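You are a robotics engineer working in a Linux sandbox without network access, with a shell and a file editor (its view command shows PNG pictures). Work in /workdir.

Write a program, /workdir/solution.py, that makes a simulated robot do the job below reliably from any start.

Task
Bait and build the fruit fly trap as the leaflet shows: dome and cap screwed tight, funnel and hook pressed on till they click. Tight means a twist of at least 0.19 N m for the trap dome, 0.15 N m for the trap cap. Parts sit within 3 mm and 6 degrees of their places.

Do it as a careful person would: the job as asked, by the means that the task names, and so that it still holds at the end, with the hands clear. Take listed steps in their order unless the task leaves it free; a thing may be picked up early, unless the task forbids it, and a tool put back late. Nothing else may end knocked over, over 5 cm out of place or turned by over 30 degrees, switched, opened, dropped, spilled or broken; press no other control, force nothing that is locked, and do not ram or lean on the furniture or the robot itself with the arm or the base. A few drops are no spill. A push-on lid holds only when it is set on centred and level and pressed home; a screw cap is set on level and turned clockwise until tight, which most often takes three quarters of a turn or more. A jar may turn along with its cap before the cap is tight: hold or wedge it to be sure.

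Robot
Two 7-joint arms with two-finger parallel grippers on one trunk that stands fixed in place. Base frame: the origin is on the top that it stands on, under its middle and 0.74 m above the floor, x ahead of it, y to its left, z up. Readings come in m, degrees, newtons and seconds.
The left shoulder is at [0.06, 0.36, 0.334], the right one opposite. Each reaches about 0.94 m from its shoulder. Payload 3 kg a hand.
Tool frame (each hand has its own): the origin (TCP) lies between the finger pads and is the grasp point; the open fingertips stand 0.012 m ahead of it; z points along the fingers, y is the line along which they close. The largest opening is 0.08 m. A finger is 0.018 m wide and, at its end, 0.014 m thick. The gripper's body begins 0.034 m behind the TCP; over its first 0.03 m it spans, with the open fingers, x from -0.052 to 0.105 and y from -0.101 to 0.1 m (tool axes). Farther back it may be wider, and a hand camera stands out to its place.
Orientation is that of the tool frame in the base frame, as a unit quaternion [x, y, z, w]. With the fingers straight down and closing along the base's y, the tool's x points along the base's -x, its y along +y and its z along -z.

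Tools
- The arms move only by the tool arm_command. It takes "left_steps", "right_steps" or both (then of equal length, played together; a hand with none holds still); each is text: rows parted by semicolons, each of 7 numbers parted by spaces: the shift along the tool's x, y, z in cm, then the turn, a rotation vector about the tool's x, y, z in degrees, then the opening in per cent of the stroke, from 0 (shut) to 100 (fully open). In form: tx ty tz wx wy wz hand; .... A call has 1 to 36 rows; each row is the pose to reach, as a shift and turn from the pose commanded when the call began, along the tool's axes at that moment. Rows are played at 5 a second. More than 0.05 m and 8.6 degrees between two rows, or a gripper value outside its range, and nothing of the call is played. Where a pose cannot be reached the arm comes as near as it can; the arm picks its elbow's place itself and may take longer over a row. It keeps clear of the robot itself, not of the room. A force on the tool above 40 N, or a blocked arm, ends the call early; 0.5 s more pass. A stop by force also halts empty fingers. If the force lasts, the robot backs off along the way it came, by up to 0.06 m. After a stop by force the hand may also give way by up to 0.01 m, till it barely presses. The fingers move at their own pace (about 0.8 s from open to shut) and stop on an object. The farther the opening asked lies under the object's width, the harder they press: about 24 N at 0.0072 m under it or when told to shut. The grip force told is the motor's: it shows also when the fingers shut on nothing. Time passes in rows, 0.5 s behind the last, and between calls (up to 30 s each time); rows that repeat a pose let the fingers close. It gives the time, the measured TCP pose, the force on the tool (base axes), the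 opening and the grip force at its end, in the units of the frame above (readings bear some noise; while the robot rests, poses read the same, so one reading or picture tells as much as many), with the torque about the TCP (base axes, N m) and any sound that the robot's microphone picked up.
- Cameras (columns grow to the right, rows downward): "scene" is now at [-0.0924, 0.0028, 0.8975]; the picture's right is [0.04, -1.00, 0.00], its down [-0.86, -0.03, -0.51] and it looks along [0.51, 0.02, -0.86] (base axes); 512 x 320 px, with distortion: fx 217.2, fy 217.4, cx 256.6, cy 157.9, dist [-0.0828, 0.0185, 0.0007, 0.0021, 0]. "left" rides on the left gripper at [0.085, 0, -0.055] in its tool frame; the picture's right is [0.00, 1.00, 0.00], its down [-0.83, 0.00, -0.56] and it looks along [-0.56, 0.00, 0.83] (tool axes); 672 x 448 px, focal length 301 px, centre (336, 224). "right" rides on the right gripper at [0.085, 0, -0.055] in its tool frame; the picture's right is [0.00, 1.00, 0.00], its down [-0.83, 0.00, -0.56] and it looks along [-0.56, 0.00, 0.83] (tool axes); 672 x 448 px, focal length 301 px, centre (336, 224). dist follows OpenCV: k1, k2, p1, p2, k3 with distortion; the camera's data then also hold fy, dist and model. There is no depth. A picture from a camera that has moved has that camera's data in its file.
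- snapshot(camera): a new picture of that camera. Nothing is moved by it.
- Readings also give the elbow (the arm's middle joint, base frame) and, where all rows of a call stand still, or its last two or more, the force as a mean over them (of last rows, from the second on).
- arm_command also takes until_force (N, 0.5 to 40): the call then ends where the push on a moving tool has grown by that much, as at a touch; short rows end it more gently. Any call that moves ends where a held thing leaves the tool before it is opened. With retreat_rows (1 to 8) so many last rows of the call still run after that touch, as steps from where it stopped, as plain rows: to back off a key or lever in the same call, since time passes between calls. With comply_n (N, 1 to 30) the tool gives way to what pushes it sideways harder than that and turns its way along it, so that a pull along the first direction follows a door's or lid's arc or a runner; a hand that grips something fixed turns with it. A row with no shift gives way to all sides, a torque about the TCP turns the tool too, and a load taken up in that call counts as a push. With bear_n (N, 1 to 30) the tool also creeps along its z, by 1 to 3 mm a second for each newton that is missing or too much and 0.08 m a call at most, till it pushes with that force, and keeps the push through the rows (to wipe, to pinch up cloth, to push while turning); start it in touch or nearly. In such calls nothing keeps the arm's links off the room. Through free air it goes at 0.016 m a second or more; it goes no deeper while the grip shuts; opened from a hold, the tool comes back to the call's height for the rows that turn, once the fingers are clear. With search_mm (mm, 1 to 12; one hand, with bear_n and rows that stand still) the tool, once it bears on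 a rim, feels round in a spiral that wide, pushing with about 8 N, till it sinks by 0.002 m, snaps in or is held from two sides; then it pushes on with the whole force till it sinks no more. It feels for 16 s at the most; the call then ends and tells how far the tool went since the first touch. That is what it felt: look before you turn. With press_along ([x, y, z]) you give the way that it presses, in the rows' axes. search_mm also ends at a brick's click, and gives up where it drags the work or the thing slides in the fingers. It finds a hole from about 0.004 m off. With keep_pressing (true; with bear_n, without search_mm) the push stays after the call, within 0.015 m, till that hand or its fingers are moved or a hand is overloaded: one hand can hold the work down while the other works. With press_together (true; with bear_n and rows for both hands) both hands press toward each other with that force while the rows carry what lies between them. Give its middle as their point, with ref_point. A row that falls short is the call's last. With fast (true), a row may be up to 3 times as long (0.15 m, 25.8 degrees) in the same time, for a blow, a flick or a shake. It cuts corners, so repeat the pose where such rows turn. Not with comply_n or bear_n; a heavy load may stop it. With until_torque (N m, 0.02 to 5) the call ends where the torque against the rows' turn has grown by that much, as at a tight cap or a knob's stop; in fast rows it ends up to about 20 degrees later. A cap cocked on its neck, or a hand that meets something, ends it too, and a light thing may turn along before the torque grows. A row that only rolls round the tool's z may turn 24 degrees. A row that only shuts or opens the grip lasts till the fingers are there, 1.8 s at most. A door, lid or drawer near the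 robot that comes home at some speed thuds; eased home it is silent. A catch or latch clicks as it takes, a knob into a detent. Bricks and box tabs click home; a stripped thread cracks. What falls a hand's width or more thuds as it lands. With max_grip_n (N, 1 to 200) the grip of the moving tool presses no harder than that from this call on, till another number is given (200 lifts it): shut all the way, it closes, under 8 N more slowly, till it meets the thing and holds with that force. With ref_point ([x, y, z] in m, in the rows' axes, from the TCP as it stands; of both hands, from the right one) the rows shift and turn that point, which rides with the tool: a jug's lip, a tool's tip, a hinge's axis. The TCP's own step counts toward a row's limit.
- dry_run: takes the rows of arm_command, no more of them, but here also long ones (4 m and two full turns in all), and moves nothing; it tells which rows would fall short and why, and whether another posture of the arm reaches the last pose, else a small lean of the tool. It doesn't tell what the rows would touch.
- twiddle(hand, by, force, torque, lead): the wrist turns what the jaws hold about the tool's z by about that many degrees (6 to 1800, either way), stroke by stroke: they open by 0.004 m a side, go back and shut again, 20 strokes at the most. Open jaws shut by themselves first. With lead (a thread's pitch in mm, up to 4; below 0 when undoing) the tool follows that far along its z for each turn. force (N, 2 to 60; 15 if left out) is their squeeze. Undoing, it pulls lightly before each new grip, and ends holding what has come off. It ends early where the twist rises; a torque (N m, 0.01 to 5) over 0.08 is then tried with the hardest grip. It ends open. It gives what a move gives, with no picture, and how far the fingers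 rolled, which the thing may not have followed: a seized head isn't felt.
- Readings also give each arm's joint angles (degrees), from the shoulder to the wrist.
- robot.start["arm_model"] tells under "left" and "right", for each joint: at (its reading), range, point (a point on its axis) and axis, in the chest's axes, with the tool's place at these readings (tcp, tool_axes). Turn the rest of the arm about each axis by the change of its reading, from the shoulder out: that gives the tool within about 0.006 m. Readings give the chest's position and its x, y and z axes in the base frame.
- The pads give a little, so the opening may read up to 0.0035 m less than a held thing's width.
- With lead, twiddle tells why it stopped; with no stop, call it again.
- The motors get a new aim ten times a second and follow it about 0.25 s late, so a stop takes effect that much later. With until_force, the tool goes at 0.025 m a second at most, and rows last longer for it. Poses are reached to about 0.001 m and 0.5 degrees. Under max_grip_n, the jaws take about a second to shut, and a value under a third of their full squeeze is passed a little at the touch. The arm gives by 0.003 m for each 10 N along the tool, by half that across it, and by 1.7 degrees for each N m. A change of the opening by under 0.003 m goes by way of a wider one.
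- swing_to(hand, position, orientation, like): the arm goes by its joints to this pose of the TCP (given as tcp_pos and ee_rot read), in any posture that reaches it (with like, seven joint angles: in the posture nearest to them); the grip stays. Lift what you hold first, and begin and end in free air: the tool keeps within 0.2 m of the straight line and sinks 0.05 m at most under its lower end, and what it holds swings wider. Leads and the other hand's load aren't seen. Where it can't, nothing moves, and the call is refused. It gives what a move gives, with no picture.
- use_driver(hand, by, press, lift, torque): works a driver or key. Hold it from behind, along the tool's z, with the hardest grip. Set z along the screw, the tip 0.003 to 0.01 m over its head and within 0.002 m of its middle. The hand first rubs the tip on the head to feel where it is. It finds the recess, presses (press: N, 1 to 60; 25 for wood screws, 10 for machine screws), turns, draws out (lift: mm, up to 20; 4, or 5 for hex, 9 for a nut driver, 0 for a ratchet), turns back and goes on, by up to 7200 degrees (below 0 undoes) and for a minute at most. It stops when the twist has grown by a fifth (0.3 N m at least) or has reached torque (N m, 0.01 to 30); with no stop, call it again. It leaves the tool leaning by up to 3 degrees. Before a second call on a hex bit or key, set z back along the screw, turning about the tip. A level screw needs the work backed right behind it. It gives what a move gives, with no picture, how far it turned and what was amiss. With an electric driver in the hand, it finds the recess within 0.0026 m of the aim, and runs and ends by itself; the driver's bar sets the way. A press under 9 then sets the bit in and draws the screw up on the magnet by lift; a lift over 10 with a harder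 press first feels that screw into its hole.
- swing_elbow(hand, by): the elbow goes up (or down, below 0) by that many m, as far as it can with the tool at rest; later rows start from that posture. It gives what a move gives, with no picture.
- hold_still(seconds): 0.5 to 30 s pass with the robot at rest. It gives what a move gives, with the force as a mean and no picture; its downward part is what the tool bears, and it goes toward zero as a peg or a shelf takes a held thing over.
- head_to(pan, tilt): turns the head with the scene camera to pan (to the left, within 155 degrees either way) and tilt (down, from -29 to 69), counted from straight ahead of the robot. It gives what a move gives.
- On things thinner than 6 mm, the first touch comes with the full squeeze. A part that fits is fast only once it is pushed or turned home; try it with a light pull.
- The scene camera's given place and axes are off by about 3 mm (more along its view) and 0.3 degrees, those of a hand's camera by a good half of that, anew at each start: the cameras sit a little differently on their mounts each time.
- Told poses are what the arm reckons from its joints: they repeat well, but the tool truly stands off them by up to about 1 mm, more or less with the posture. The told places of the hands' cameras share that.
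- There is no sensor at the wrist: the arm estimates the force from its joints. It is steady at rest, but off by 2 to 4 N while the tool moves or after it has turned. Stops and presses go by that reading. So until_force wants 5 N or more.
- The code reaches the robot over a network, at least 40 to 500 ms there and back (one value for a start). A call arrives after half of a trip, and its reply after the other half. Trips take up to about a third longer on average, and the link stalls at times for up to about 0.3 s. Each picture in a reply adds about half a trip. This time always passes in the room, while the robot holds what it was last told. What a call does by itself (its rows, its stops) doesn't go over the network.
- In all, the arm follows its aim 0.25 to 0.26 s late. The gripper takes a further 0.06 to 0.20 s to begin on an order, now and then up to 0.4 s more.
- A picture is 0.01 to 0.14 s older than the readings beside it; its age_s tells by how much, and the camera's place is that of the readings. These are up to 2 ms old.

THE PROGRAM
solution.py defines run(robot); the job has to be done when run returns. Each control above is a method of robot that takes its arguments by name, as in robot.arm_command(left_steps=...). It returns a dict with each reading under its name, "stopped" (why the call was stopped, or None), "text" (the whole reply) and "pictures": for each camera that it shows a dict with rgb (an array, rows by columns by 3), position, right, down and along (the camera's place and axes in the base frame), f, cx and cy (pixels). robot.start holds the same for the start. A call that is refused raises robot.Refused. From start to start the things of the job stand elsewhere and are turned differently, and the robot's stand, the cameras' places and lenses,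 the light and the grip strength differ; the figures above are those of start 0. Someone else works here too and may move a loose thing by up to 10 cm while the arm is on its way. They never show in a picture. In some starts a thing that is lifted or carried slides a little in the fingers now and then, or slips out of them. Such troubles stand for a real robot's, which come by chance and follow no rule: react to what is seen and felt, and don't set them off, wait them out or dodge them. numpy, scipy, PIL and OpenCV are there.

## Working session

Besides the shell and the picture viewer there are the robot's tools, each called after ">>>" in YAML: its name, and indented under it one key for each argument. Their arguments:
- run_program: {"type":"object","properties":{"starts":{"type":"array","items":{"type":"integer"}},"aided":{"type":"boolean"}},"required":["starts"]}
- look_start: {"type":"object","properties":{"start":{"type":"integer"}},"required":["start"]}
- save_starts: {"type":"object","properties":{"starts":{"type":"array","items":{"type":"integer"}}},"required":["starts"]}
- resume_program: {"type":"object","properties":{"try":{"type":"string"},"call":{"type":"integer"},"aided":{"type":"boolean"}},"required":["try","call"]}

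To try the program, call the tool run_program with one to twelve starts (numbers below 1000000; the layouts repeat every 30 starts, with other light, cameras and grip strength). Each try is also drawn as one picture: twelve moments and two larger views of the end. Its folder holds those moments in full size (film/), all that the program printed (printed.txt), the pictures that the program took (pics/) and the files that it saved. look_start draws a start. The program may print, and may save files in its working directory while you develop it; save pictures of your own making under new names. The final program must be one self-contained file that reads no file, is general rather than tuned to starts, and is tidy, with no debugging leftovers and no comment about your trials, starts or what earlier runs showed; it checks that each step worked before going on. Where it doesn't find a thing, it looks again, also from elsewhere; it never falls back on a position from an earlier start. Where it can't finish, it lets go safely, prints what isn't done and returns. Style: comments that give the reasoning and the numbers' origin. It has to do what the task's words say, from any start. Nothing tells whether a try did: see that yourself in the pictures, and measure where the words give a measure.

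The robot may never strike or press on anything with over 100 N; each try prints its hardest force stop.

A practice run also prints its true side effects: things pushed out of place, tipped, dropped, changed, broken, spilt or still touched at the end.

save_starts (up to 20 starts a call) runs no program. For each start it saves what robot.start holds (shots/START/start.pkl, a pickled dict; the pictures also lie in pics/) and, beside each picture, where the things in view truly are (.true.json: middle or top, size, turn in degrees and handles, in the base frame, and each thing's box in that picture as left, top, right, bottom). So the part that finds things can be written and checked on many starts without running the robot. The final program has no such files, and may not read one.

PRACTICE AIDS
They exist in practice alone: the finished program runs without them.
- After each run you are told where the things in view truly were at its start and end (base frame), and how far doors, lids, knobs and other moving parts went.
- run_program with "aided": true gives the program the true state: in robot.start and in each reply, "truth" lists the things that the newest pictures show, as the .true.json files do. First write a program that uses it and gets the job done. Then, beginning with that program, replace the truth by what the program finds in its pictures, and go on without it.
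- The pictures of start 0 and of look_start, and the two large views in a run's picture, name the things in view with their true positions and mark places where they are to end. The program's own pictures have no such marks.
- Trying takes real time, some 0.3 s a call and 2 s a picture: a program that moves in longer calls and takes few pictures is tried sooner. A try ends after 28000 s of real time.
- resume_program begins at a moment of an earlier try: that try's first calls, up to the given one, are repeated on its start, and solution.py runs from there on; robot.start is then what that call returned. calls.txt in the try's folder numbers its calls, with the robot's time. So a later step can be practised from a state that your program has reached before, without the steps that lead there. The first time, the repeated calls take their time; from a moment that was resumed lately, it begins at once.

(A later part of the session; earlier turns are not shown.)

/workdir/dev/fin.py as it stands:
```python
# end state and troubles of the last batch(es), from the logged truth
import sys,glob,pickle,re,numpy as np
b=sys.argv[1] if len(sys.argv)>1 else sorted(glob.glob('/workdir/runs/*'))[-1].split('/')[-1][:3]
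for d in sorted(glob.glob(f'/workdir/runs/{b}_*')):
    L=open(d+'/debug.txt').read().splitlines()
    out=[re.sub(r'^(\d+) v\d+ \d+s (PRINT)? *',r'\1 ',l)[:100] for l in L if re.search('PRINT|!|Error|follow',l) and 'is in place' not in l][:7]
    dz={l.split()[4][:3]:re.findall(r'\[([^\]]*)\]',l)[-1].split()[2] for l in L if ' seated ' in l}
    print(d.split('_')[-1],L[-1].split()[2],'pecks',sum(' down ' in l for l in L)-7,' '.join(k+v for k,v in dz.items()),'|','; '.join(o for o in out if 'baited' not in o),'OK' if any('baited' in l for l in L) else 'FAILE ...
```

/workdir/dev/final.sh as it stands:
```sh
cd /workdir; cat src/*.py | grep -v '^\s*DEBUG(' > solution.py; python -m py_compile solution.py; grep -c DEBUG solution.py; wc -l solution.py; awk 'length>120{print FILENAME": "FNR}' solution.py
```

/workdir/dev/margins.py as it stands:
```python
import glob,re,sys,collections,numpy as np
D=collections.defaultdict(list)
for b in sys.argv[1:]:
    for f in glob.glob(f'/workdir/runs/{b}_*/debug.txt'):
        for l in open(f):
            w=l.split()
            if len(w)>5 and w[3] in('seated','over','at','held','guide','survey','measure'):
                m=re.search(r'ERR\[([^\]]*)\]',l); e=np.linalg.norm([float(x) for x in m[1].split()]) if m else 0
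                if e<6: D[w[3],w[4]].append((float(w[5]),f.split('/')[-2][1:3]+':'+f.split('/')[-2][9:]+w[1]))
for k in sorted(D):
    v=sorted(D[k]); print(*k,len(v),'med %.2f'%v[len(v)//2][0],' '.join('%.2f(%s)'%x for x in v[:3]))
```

>>> run_program:
  starts: [108,109,116,117,118,119,120,121,122,123,124,125]
  aided: true

```text
start 108: the program ran to its end; ended at 755 s after 440 calls; force stops 0; side effects: none; picture: runs/044_start108/film.png
truly, at the start (base frame, m): yeast tablet middle [0.405, 0.2, 0.017], turned -90.0 degrees; lure basket middle [0.305, -0.11, 0.033], turned -90.0 degrees; lure stick middle [0.405, -0.11, 0.031], turned -90.0 degrees; entry funnel middle [0.305, 0.2, 0.026], turned -90.0 degrees; trap dome middle [0.385, 0.33, 0.052], turned -90.0 degrees; trap cap middle [0.325, -0.21, 0.027], turned -90.0 degrees; hanging hook middle [0.425, -0.23, 0.051], turned -90.0 degrees; fly trap leaflet middle [0.644, 0.051, 0.133], turned -91.0 degrees; trap bowl middle [0.345, 0.04, 0.033], turned -90.0 degrees; fly trap board middle [0.345, 0.04, 0.01], turned -90.0 degrees
truly, at the end (base frame, m): yeast tablet middle [0.311, 0.041, 0.021], turned -76.0 degrees; entry funnel middle [0.345, 0.041, 0.044], turned -90.0 degrees; trap dome middle [0.345, 0.041, 0.094], turned 0.0 degrees; trap cap middle [0.345, 0.041, 0.147], turned 178.0 degrees; hanging hook middle [0.345, 0.041, 0.197], turned -90.0 degrees; folded orange t-shirt middle [0.343, 0.658, 0.029], turned -89.0 degrees; folded orange t-shirt middle [0.337, 0.663, 0.01], turned -91.0 degrees; orange t-shirt middle [0.643, 0.674, 0.05], its own corners (two of the hem, then the upper outer ends) [[0.74, 0.632, 0.006], [0.709, 0.65, 0.005], [0.74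, 0.714, 0.034], [0.739, 0.7, 0.008]], the middle of its top edge [0.587, 0.695, 0.085], 12% lying open; laundry tub middle [0.639, 0.68, 0.04], turned -90.0 degrees

start 109: the program ran to its end; ended at 628 s after 376 calls; force stops 0; side effects: none; picture: runs/044_start109/film.png
truly, at the start (base frame, m): lure basket middle [0.305, -0.11, 0.033], turned -90.0 degrees; lure stick middle [0.405, -0.11, 0.031], turned -90.0 degrees; entry funnel middle [0.305, 0.2, 0.026], turned -90.0 degrees; trap dome middle [0.385, 0.33, 0.052], turned -90.0 degrees; trap cap middle [0.325, -0.21, 0.027], turned -90.0 degrees; hanging hook middle [0.425, -0.23, 0.051], turned -90.0 degrees; fly trap leaflet middle [0.64, 0.01, 0.133], turned -91.0 degrees
truly, at the end (base frame, m): yeast tablet middle [0.308, 0.04, 0.021], turned -78.0 degrees; entry funnel middle [0.345, 0.04, 0.044], turned -90.0 degrees; trap dome middle [0.345, 0.04, 0.094], turned -1.0 degrees; trap cap middle [0.345, 0.04, 0.147], turned 180.0 degrees; hanging hook middle [0.345, 0.04, 0.197], turned -90.0 degrees; folded orange t-shirt middle [0.343, 0.658, 0.029], turned -89.0 degrees; folded orange t-shirt middle [0.337, 0.663, 0.01], turned -91.0 degrees; orange t-shirt middle [0.643, 0.674, 0.05], its own corners (two of the hem, then the upper outer ends) [[0.74, 0.632, 0.006], [0.709, 0.65, 0.005], [0.74, 0.714, 0.034], [0.739, 0.7, 0.008]], the middle of its top edge [0.587, 0.695, 0.085], 12% lying open; laundry tub middle [0.639, 0.68, 0.04], turned -90.0 degrees

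start 116: the program ran to its end; ended at 676 s after 383 calls; force stops 0; side effects: none; picture: runs/044_start116/film.png
truly, at the start (base frame, m): yeast tablet middle [0.405, 0.2, 0.017], turned -90.0 degrees; lure basket middle [0.305, -0.11, 0.033], turned -90.0 degrees; lure stick middle [0.405, -0.11, 0.031], turned -90.0 degrees; entry funnel middle [0.305, 0.2, 0.026], turned -90.0 degrees; trap dome middle [0.385, 0.33, 0.052], turned -90.0 degrees; trap cap middle [0.325, -0.21, 0.027], turned -90.0 degrees; hanging hook middle [0.425, -0.23, 0.051], turned -90.0 degrees; fly trap leaflet middle [0.635, 0.04, 0.133], turned -90.0 degrees; trap bowl middle [0.345, 0.04, 0.033], turned -90.0 degrees; fly trap board middle [0.345, 0.04, 0.01], turned -90.0 degrees
truly, at the end (base frame, m): yeast tablet middle [0.31, 0.04, 0.021], turned -74.0 degrees; entry funnel middle [0.345, 0.041, 0.044], turned -90.0 degrees; trap dome middle [0.345, 0.041, 0.094], turned 0.0 degrees; trap cap middle [0.345, 0.041, 0.147], turned 180.0 degrees; hanging hook middle [0.345, 0.041, 0.197], turned -92.0 degrees; folded orange t-shirt middle [0.343, 0.658, 0.029], turned -89.0 degrees; folded orange t-shirt middle [0.337, 0.663, 0.01], turned -91.0 degrees; orange t-shirt middle [0.643, 0.674, 0.05], its own corners (two of the hem, then the upper outer ends) [[0.74, 0.632, 0.006], [0.709, 0.65, 0.005], [0.74, 0.714, 0.034], [0.739, 0.7, 0.008]], the middle of its top edge [0.587, 0.695, 0.085], 12% lying open; laundry tub middle [0.639, 0.68, 0.04], turned -90.0 degrees

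start 117: the program ran to its end; ended at 717 s after 380 calls; force stops 0; side effects: none; picture: runs/044_start117/film.png
truly, at the start (base frame, m): lure basket middle [0.305, -0.11, 0.033], turned -90.0 degrees; lure stick middle [0.405, -0.11, 0.031], turned -90.0 degrees; entry funnel middle [0.305, 0.2, 0.026], turned -90.0 degrees; trap dome middle [0.385, 0.33, 0.052], turned -90.0 degrees; trap cap middle [0.325, -0.21, 0.027], turned -90.0 degrees; hanging hook middle [0.425, -0.23, 0.051], turned -90.0 degrees; fly trap leaflet middle [0.635, 0.04, 0.133], turned -90.0 degrees; trap bowl middle [0.345, 0.04, 0.033], turned -90.0 degrees
truly, at the end (base frame, m): yeast tablet middle [0.309, 0.04, 0.021], turned -75.0 degrees; entry funnel middle [0.345, 0.04, 0.044], turned -91.0 degrees; trap dome middle [0.345, 0.04, 0.094], turned -1.0 degrees; trap cap middle [0.345, 0.04, 0.147], turned 173.0 degrees; hanging hook middle [0.345, 0.04, 0.197], turned -91.0 degrees; folded orange t-shirt middle [0.343, 0.658, 0.029], turned -89.0 degrees; folded orange t-shirt middle [0.337, 0.663, 0.01], turned -91.0 degrees; orange t-shirt middle [0.643, 0.674, 0.05], its own corners (two of the hem, then the upper outer ends) [[0.74, 0.632, 0.006], [0.709, 0.65, 0.005], [0.74, 0.714, 0.034], [0.739, 0.7, 0.008]], the middle of its top edge [0.587, 0.695, 0.085], 12% lying open; laundry tub middle [0.639, 0.68, 0.04], turned -90.0 degrees

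start 118: the program ran to its end; ended at 740 s after 371 calls; force stops 0; side effects: none; picture: runs/044_start118/film.png
truly, at the start (base frame, m): yeast tablet middle [0.405, 0.2, 0.017], turned -90.0 degrees; lure basket middle [0.305, -0.11, 0.033], turned -90.0 degrees; lure stick middle [0.405, -0.11, 0.031], turned -90.0 degrees; entry funnel middle [0.305, 0.2, 0.026], turned -90.0 degrees; trap dome middle [0.385, 0.33, 0.052], turned -90.0 degrees; trap cap middle [0.325, -0.21, 0.027], turned -90.0 degrees; hanging hook middle [0.425, -0.23, 0.051], turned -90.0 degrees; fly trap leaflet middle [0.635, 0.04, 0.133], turned -90.0 degrees; orange t-shirt middle [0.643, 0.674, 0.05], its own corners (two of the hem, then the upper outer ends) [[0.74, 0.632, 0.006], [0.709, 0.65, 0.005], [0.74, 0.714, 0.034], [0.739, 0.7, 0.008]], the middle of its top edge [0.587, 0.695, 0.085], 12% lying open; laundry tub middle [0.639, 0.68, 0.04], turned -90.0 degrees; folded orange t-shirt middle [0.343, 0.658, 0.029], turned -89.0 degrees; folded orange t-shirt middle [0.337, 0.663, 0.01], turned -91.0 degrees
truly, at the end (base frame, m): yeast tablet middle [0.309, 0.039, 0.021], turned -76.0 degrees; entry funnel middle [0.345, 0.039, 0.044], turned -90.0 degrees; trap dome middle [0.345, 0.039, 0.094], turned -1.0 degrees; trap cap middle [0.345, 0.039, 0.147], turned 180.0 degrees; hanging hook middle [0.345, 0.039, 0.197], turned -91.0 degrees; folded orange t-shirt middle [0.343, 0.658, 0.029], turned -89.0 degrees; folded orange t-shirt middle [0.337, 0.663, 0.01], turned -91.0 degrees; orange t-shirt middle [0.643, 0.674, 0.05], its own corners (two of the hem, then the upper outer ends) [[0.74, 0.632, 0.006], [0.709, 0.65, 0.005],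 [0.74, 0.714, 0.034], [0.739, 0.7, 0.008]], the middle of its top edge [0.587, 0.695, 0.085], 12% lying open; laundry tub middle [0.639, 0.68, 0.04], turned -90.0 degrees

start 119: the program ran to its end; ended at 606 s after 352 calls; force stops 0; side effects: none; picture: runs/044_start119/film.png
truly, at the start (base frame, m): yeast tablet middle [0.405, 0.2, 0.017], turned -90.0 degrees; lure basket middle [0.305, -0.11, 0.033], turned -90.0 degrees; lure stick middle [0.405, -0.11, 0.031], turned -90.0 degrees; entry funnel middle [0.305, 0.2, 0.026], turned -90.0 degrees; trap dome middle [0.385, 0.33, 0.052], turned -90.0 degrees; trap cap middle [0.325, -0.21, 0.027], turned -90.0 degrees; hanging hook middle [0.425, -0.23, 0.051], turned -90.0 degrees; fly trap leaflet middle [0.635, 0.04, 0.133], turned -90.0 degrees; trap bowl middle [0.345, 0.04, 0.033], turned -90.0 degrees; fly trap board middle [0.345, 0.04, 0.01], turned -90.0 degrees
truly, at the end (base frame, m): yeast tablet middle [0.309, 0.039, 0.021], turned -76.0 degrees; entry funnel middle [0.345, 0.039, 0.044], turned -90.0 degrees; trap dome middle [0.345, 0.039, 0.094], turned 0.0 degrees; trap cap middle [0.345, 0.039, 0.147], turned 180.0 degrees; hanging hook middle [0.345, 0.039, 0.197], turned -91.0 degrees; folded orange t-shirt middle [0.343, 0.658, 0.029], turned -89.0 degrees; folded orange t-shirt middle [0.337, 0.663, 0.01], turned -91.0 degrees; orange t-shirt middle [0.643, 0.674, 0.05], its own corners (two of the hem, then the upper outer ends) [[0.74, 0.632, 0.006], [0.709, 0.65, 0.005], [0.74, 0.714, 0.034], [0.739, 0.7, 0.008]], the middle of its top edge [0.587, 0.695, 0.085], 12% lying open; laundry tub middle [0.639, 0.68, 0.04], turned -90.0 degrees

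start 120: the program ran to its end; ended at 660 s after 365 calls; force stops 0; side effects: none; picture: runs/044_start120/film.png
truly, at the start (base frame, m): yeast tablet middle [0.405, 0.2, 0.017], turned -90.0 degrees; lure basket middle [0.305, -0.11, 0.033], turned -90.0 degrees; lure stick middle [0.405, -0.11, 0.031], turned -90.0 degrees; entry funnel middle [0.305, 0.2, 0.026], turned -90.0 degrees; trap dome middle [0.385, 0.33, 0.052], turned -90.0 degrees; trap cap middle [0.325, -0.21, 0.027], turned -90.0 degrees; hanging hook middle [0.425, -0.23, 0.051], turned -90.0 degrees; fly trap leaflet middle [0.645, 0.033, 0.133], turned -90.0 degrees; trap bowl middle [0.345, 0.04, 0.033], turned -90.0 degrees; fly trap board middle [0.345, 0.04, 0.01], turned -90.0 degrees
truly, at the end (base frame, m): yeast tablet middle [0.309, 0.039, 0.021], turned -73.0 degrees; entry funnel middle [0.345, 0.041, 0.044], turned -91.0 degrees; trap dome middle [0.345, 0.041, 0.094], turned -1.0 degrees; trap cap middle [0.345, 0.041, 0.147], turned 180.0 degrees; hanging hook middle [0.345, 0.041, 0.197], turned -90.0 degrees; folded orange t-shirt middle [0.343, 0.658, 0.029], turned -89.0 degrees; folded orange t-shirt middle [0.337, 0.663, 0.01], turned -91.0 degrees; orange t-shirt middle [0.643, 0.674, 0.05], its own corners (two of the hem, then the upper outer ends) [[0.74, 0.632, 0.006], [0.709, 0.65, 0.005], [0.74, 0.714, 0.034], [0.739, 0.7, 0.008]], the middle of its top edge [0.587, 0.695, 0.085], 12% lying open; laundry tub middle [0.639, 0.68, 0.04], turned -90.0 degrees

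start 121: the program ran to its end; ended at 723 s after 364 calls; force stops 0; side effects: none; picture: runs/044_start121/film.png
truly, at the start (base frame, m): yeast tablet middle [0.405, 0.2, 0.017], turned -90.0 degrees; lure basket middle [0.305, -0.11, 0.033], turned -90.0 degrees; lure stick middle [0.405, -0.11, 0.031], turned -90.0 degrees; entry funnel middle [0.305, 0.2, 0.026], turned -90.0 degrees; trap dome middle [0.385, 0.33, 0.052], turned -90.0 degrees; trap cap middle [0.325, -0.21, 0.027], turned -90.0 degrees; hanging hook middle [0.425, -0.23, 0.051], turned -90.0 degrees; fly trap leaflet middle [0.643, 0.047, 0.133], turned -91.0 degrees; trap bowl middle [0.345, 0.04, 0.033], turned -90.0 degrees; fly trap board middle [0.345, 0.04, 0.01], turned -90.0 degrees
truly, at the end (base frame, m): yeast tablet middle [0.309, 0.041, 0.021], turned -78.0 degrees; entry funnel middle [0.345, 0.04, 0.044], turned -90.0 degrees; trap dome middle [0.345, 0.04, 0.094], turned 0.0 degrees; trap cap middle [0.345, 0.04, 0.147], turned 175.0 degrees; hanging hook middle [0.345, 0.04, 0.197], turned -90.0 degrees; folded orange t-shirt middle [0.343, 0.658, 0.029], turned -89.0 degrees; folded orange t-shirt middle [0.337, 0.663, 0.01], turned -91.0 degrees; orange t-shirt middle [0.643, 0.674, 0.05], its own corners (two of the hem, then the upper outer ends) [[0.74, 0.632, 0.006], [0.709, 0.65, 0.005], [0.74, 0.714, 0.034], [0.739, 0.7, 0.008]], the middle of its top edge [0.587, 0.695, 0.085], 12% lying open; laundry tub middle [0.639, 0.68, 0.04], turned -90.0 degrees

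start 122: the program ran to its end; ended at 766 s after 400 calls; force stops 0; side effects: none; picture: runs/044_start122/film.png
truly, at the start (base frame, m): lure basket middle [0.305, -0.11, 0.033], turned -90.0 degrees; lure stick middle [0.405, -0.11, 0.031], turned -90.0 degrees; entry funnel middle [0.305, 0.2, 0.026], turned -90.0 degrees; trap dome middle [0.385, 0.33, 0.052], turned -90.0 degrees; trap cap middle [0.325, -0.21, 0.027], turned -90.0 degrees; hanging hook middle [0.425, -0.23, 0.051], turned -90.0 degrees; fly trap leaflet middle [0.639, 0.041, 0.133], turned -89.0 degrees; trap bowl middle [0.345, 0.04, 0.033], turned -90.0 degrees; fly trap board middle [0.345, 0.04, 0.01], turned -90.0 degrees
truly, at the end (base frame, m): yeast tablet middle [0.31, 0.041, 0.021], turned -71.0 degrees; entry funnel middle [0.345, 0.04, 0.044], turned -90.0 degrees; trap dome middle [0.345, 0.04, 0.094], turned 0.0 degrees; trap cap middle [0.345, 0.04, 0.147], turned -180.0 degrees; hanging hook middle [0.345, 0.04, 0.197], turned -90.0 degrees; folded orange t-shirt middle [0.343, 0.658, 0.029], turned -89.0 degrees; folded orange t-shirt middle [0.337, 0.663, 0.01], turned -91.0 degrees; orange t-shirt middle [0.643, 0.674, 0.05], its own corners (two of the hem, then the upper outer ends) [[0.74, 0.632, 0.006], [0.709, 0.65, 0.005], [0.74, 0.714, 0.034], [0.739, 0.7, 0.008]], the middle of its top edge [0.587, 0.695, 0.085], 12% lying open; laundry tub middle [0.639, 0.68, 0.04], turned -90.0 degrees

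start 123: the program ran to its end; ended at 622 s after 391 calls; force stops 0; side effects: none; picture: runs/044_start123/film.png
truly, at the start (base frame, m): lure basket middle [0.305, -0.11, 0.033], turned -90.0 degrees; lure stick middle [0.405, -0.11, 0.031], turned -90.0 degrees; entry funnel middle [0.305, 0.2, 0.026], turned -90.0 degrees; trap dome middle [0.385, 0.33, 0.052], turned -90.0 degrees; trap cap middle [0.325, -0.21, 0.027], turned -90.0 degrees; hanging hook middle [0.425, -0.23, 0.051], turned -90.0 degrees; fly trap leaflet middle [0.641, 0.025, 0.133], turned -91.0 degrees; trap bowl middle [0.345, 0.04, 0.033], turned -90.0 degrees; fly trap board middle [0.345, 0.04, 0.01], turned -90.0 degrees
truly, at the end (base frame, m): yeast tablet middle [0.309, 0.04, 0.021], turned -73.0 degrees; entry funnel middle [0.345, 0.041, 0.044], turned -90.0 degrees; trap dome middle [0.345, 0.041, 0.094], turned 0.0 degrees; trap cap middle [0.345, 0.041, 0.147], turned -179.0 degrees; hanging hook middle [0.345, 0.041, 0.197], turned -90.0 degrees; folded orange t-shirt middle [0.343, 0.658, 0.029], turned -89.0 degrees; folded orange t-shirt middle [0.337, 0.663, 0.01], turned -91.0 degrees; orange t-shirt middle [0.643, 0.674, 0.05], its own corners (two of the hem, then the upper outer ends) [[0.74, 0.632, 0.006], [0.709, 0.65, 0.005], [0.74, 0.714, 0.034], [0.739, 0.7, 0.008]], the middle of its top edge [0.587, 0.695, 0.085], 12% lying open; laundry tub middle [0.639, 0.68, 0.04], turned -90.0 degrees

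start 124: the program ran to its end; ended at 832 s after 485 calls; force stops 0; side effects: none; picture: runs/044_start124/film.png
truly, at the start (base frame, m): lure basket middle [0.305, -0.11, 0.033], turned -90.0 degrees; lure stick middle [0.405, -0.11, 0.031], turned -90.0 degrees; entry funnel middle [0.305, 0.2, 0.026], turned -90.0 degrees; trap dome middle [0.385, 0.33, 0.052], turned -90.0 degrees; trap cap middle [0.325, -0.21, 0.027], turned -90.0 degrees; hanging hook middle [0.425, -0.23, 0.051], turned -90.0 degrees; fly trap leaflet middle [0.641, 0.029, 0.133], turned -89.0 degrees; trap bowl middle [0.345, 0.04, 0.033], turned -90.0 degrees; fly trap board middle [0.345, 0.04, 0.01], turned -90.0 degrees
truly, at the end (base frame, m): yeast tablet middle [0.31, 0.04, 0.021], turned 113.0 degrees; entry funnel middle [0.345, 0.041, 0.044], turned -90.0 degrees; trap dome middle [0.345, 0.041, 0.094], turned -1.0 degrees; trap cap middle [0.345, 0.041, 0.147], turned 179.0 degrees; hanging hook middle [0.345, 0.041, 0.197], turned -90.0 degrees; folded orange t-shirt middle [0.343, 0.658, 0.029], turned -89.0 degrees; folded orange t-shirt middle [0.337, 0.663, 0.01], turned -91.0 degrees; orange t-shirt middle [0.643, 0.674, 0.05], its own corners (two of the hem, then the upper outer ends) [[0.74, 0.632, 0.006], [0.709, 0.65, 0.005], [0.74, 0.714, 0.034], [0.739, 0.7, 0.008]], the middle of its top edge [0.587, 0.695, 0.085], 12% lying open; laundry tub middle [0.639, 0.68, 0.04], turned -90.0 degrees

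start 125: the program ran to its end; ended at 614 s after 356 calls; force stops 0; side effects: none; picture: runs/044_start125/film.png
truly, at the start (base frame, m): yeast tablet middle [0.405, 0.2, 0.017], turned -90.0 degrees; lure basket middle [0.305, -0.11, 0.033], turned -90.0 degrees; lure stick middle [0.405, -0.11, 0.031], turned -90.0 degrees; entry funnel middle [0.305, 0.2, 0.026], turned -90.0 degrees; trap dome middle [0.385, 0.33, 0.052], turned -90.0 degrees; trap cap middle [0.325, -0.21, 0.027], turned -90.0 degrees; hanging hook middle [0.425, -0.23, 0.051], turned -90.0 degrees; fly trap leaflet middle [0.64, 0.02, 0.133], turned -89.0 degrees; trap bowl middle [0.345, 0.04, 0.033], turned -90.0 degrees; fly trap board middle [0.345, 0.04, 0.01], turned -90.0 degrees
truly, at the end (base frame, m): yeast tablet middle [0.308, 0.04, 0.021], turned -76.0 degrees; entry funnel middle [0.345, 0.04, 0.044], turned -90.0 degrees; trap dome middle [0.345, 0.04, 0.094], turned 0.0 degrees; trap cap middle [0.345, 0.04, 0.147], turned 172.0 degrees; hanging hook middle [0.345, 0.04, 0.197], turned -90.0 degrees; folded orange t-shirt middle [0.343, 0.658, 0.029], turned -89.0 degrees; folded orange t-shirt middle [0.337, 0.663, 0.01], turned -91.0 degrees; orange t-shirt middle [0.643, 0.674, 0.05], its own corners (two of the hem, then the upper outer ends) [[0.74, 0.632, 0.006], [0.709, 0.65, 0.005], [0.74, 0.714, 0.034], [0.739, 0.7, 0.008]], the middle of its top edge [0.587, 0.695, 0.085], 12% lying open; laundry tub middle [0.639, 0.68, 0.04], turned -90.0 degrees
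```

```bash
cd /workdir; python dev/fin.py 044 | cut -c1-230; python dev/margins.py 044 | grep -E "seated|dome|funnel" | cut -c1-70; for s in 108 109 116 117 118 119 120 121 122 123 124 125; do grep " screw " runs/044_start$s/debug.txt | awk '{printf "%s:%s ",$5,$6}'; echo; done
```

```text
start108 750s pecks 0 fun0.2 tab-1.7 dom0.2 bas0.7 sti0.3 cap0.9 hoo-0.3 | 23 The funnel: it is not where it was. OK
start109 624s pecks 0 fun0.3 tab-0.9 dom0.1 bas0.1 sti0.6 cap0.4 hoo-0. |  OK
start116 670s pecks 0 fun-0.1 tab-0.5 dom0.2 bas0.7 sti1.1 cap0.3 hoo-0.2 |  OK
start117 712s pecks 0 fun-0. tab0.5 dom0.1 bas0.2 sti-0.1 cap0. hoo0.2 |  OK
start118 735s pecks 0 fun0.1 tab-0.5 dom-0. bas0.3 sti0.3 cap0.3 hoo1.2 |  OK
start119 600s pecks 0 fun0.6 tab-0. dom0.7 bas0.3 sti0.7 cap0.8 hoo0.8 |  OK
start120 656s pecks 0 fun0.8 tab-1.2 dom0.5 bas0.9 sti1. cap0.8 hoo1.3 |  OK
start121 719s pecks 0 fun0.1 tab0.1 dom-0.1 bas0. sti0.5 cap0.1 hoo0.3 |  OK
start122 760s pecks 0 fun0.2 tab-0.4 dom0.3 bas0.3 sti0.8 cap0.3 hoo0.3 |  OK
start123 618s pecks 3 fun0.5 tab0.1 dom-0.2 bas-0.3 sti1. cap-0.4 hoo-0.2 |  OK
start124 827s pecks 0 fun0.1 tab0.8 dom0.3 bas0.8 sti0.6 cap0.5 hoo0.4 | 63 ! ['stopped in row 15 (right hand): the held thing left the tool; the commanded pose is now the m; 63 The tablet: the right arm stopped: stopped in row 15
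start125 610s pecks 0 fun0.7 tab-1. dom0.3 bas0.5 sti-0.1 cap0.3 hoo0.3 |  OK
at dome 12 med 0.51 0.43(44:123v20) 0.47(44:117v20) 0.47(44:121v20)
at funnel 12 med 0.61 0.51(44:116v6) 0.52(44:120v6) 0.54(44:119v6)
guide dome 24 med 0.64 0.55(44:119v23) 0.55(44:122v23) 0.56(44:119v33)
held dome 12 med 0.44 0.39(44:121v21) 0.40(44:123v21) 0.42(44:117v21)
held funnel 12 med 0.78 0.72(44:122v7) 0.76(44:108v17) 0.76(44:116v7)
measure funnel 1 med 0.71 0.71(44:108v12)
over dome 12 med 0.63 0.55(44:121v19) 0.57(44:117v19) 0.59(44:119v19)
over funnel 12 med 0.70 0.57(44:119v5) 0.61(44:124v5) 0.63(44:116v5)
seated basket 12 med 0.79 0.75(44:119v28) 0.76(44:121v28) 0.77(44:117v
seated cap 12 med 0.81 0.78(44:119v38) 0.79(44:109v38) 0.79(44:116v38)
seated dome 12 med 0.62 0.55(44:119v23) 0.55(44:122v23) 0.58(44:121v23
seated funnel 12 med 0.88 0.81(44:116v9) 0.85(44:124v9) 0.86(44:119v9)
seated hook 12 med 0.72 0.63(44:116v48) 0.67(44:119v48) 0.69(44:108v58
seated stick 12 med 0.95 0.89(44:119v33) 0.90(44:122v33) 0.92(44:116v3
seated tablet 12 med 0.65 0.58(44:118v15) 0.58(44:119v15) 0.59(44:117v
survey dome 12 med 0.68 0.50(44:122v1) 0.53(44:121v1) 0.63(44:117v1)
survey funnel 12 med 0.98 0.95(44:108v1) 0.96(44:125v1) 0.97(44:109v1)
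95:0.00 190:0.03 285:0.27 310:0.52 95:-0.04 190:0.04 285:0.01 380:0.06 475:0.03 525:0.02 585:0.01 655:0.10 705:0.57 730:0.59 
95:0.20 190:0.07 285:0.07 335:0.45 360:0.31 95:0.14 190:0.05 285:-0.03 380:-0.09 475:0.20 525:0.29 550:0.49 
95:-0.07 190:-0.10 285:0.26 335:0.68 360:0.51 95:0.06 190:0.06 285:0.07 380:-0.01 475:0.16 525:0.61 550:0.47 
95:0.03 190:0.04 285:0.22 335:0.41 360:0.45 95:0.04 190:-0.01 285:0.00 380:0.18 475:0.32 500:0.54 
95:-0.07 190:0.06 285:0.29 310:0.43 95:-0.04 190:-0.11 285:-0.03 380:-0.14 475:0.33 500:0.34 
95:0.06 190:-0.03 285:0.48 310:0.44 95:-0.04 190:-0.10 285:0.09 380:-0.05 475:0.46 500:0.62 
95:0.02 190:-0.04 285:0.20 335:0.58 360:0.43 95:0.15 190:-0.01 285:-0.03 380:-0.08 475:0.37 500:0.41 
95:0.01 190:0.00 285:0.39 310:0.53 95:-0.03 190:0.00 285:0.03 380:-0.02 475:0.40 500:0.51 
95:-0.14 190:-0.03 285:0.15 335:0.33 360:0.03 395:0.06 440:0.04 465:0.50 95:-0.07 190:-0.02 285:-0.27 380:-0.10 475:0.12 525:0.27 550:0.36 
95:0.01 190:0.24 285:0.25 335:0.64 360:0.54 95:-0.07 190:-0.03 285:0.03 380:-0.04 475:0.38 500:0.61 
95:0.08 190:0.01 285:0.26 335:0.58 360:0.44 95:0.01 190:-0.05 285:-0.03 380:0.01 475:0.19 525:0.50 550:0.43 
95:0.01 190:0.06 285:0.35 310:0.40 95:0.03 190:0.00 285:-0.04 380:0.00 475:0.39 500:0.73 
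```

```bash
cd /workdir; sh dev/final.sh; grep -nE "open\(['\"]|pickle|truth|imwrite|start [0-9]|trial" solution.py | head; cp solution.py /tmp/final_v2.py; md5sum solution.py
```

```text
0
1569 solution.py
8185ceddabb142feb23c43eef9313412  solution.py
```

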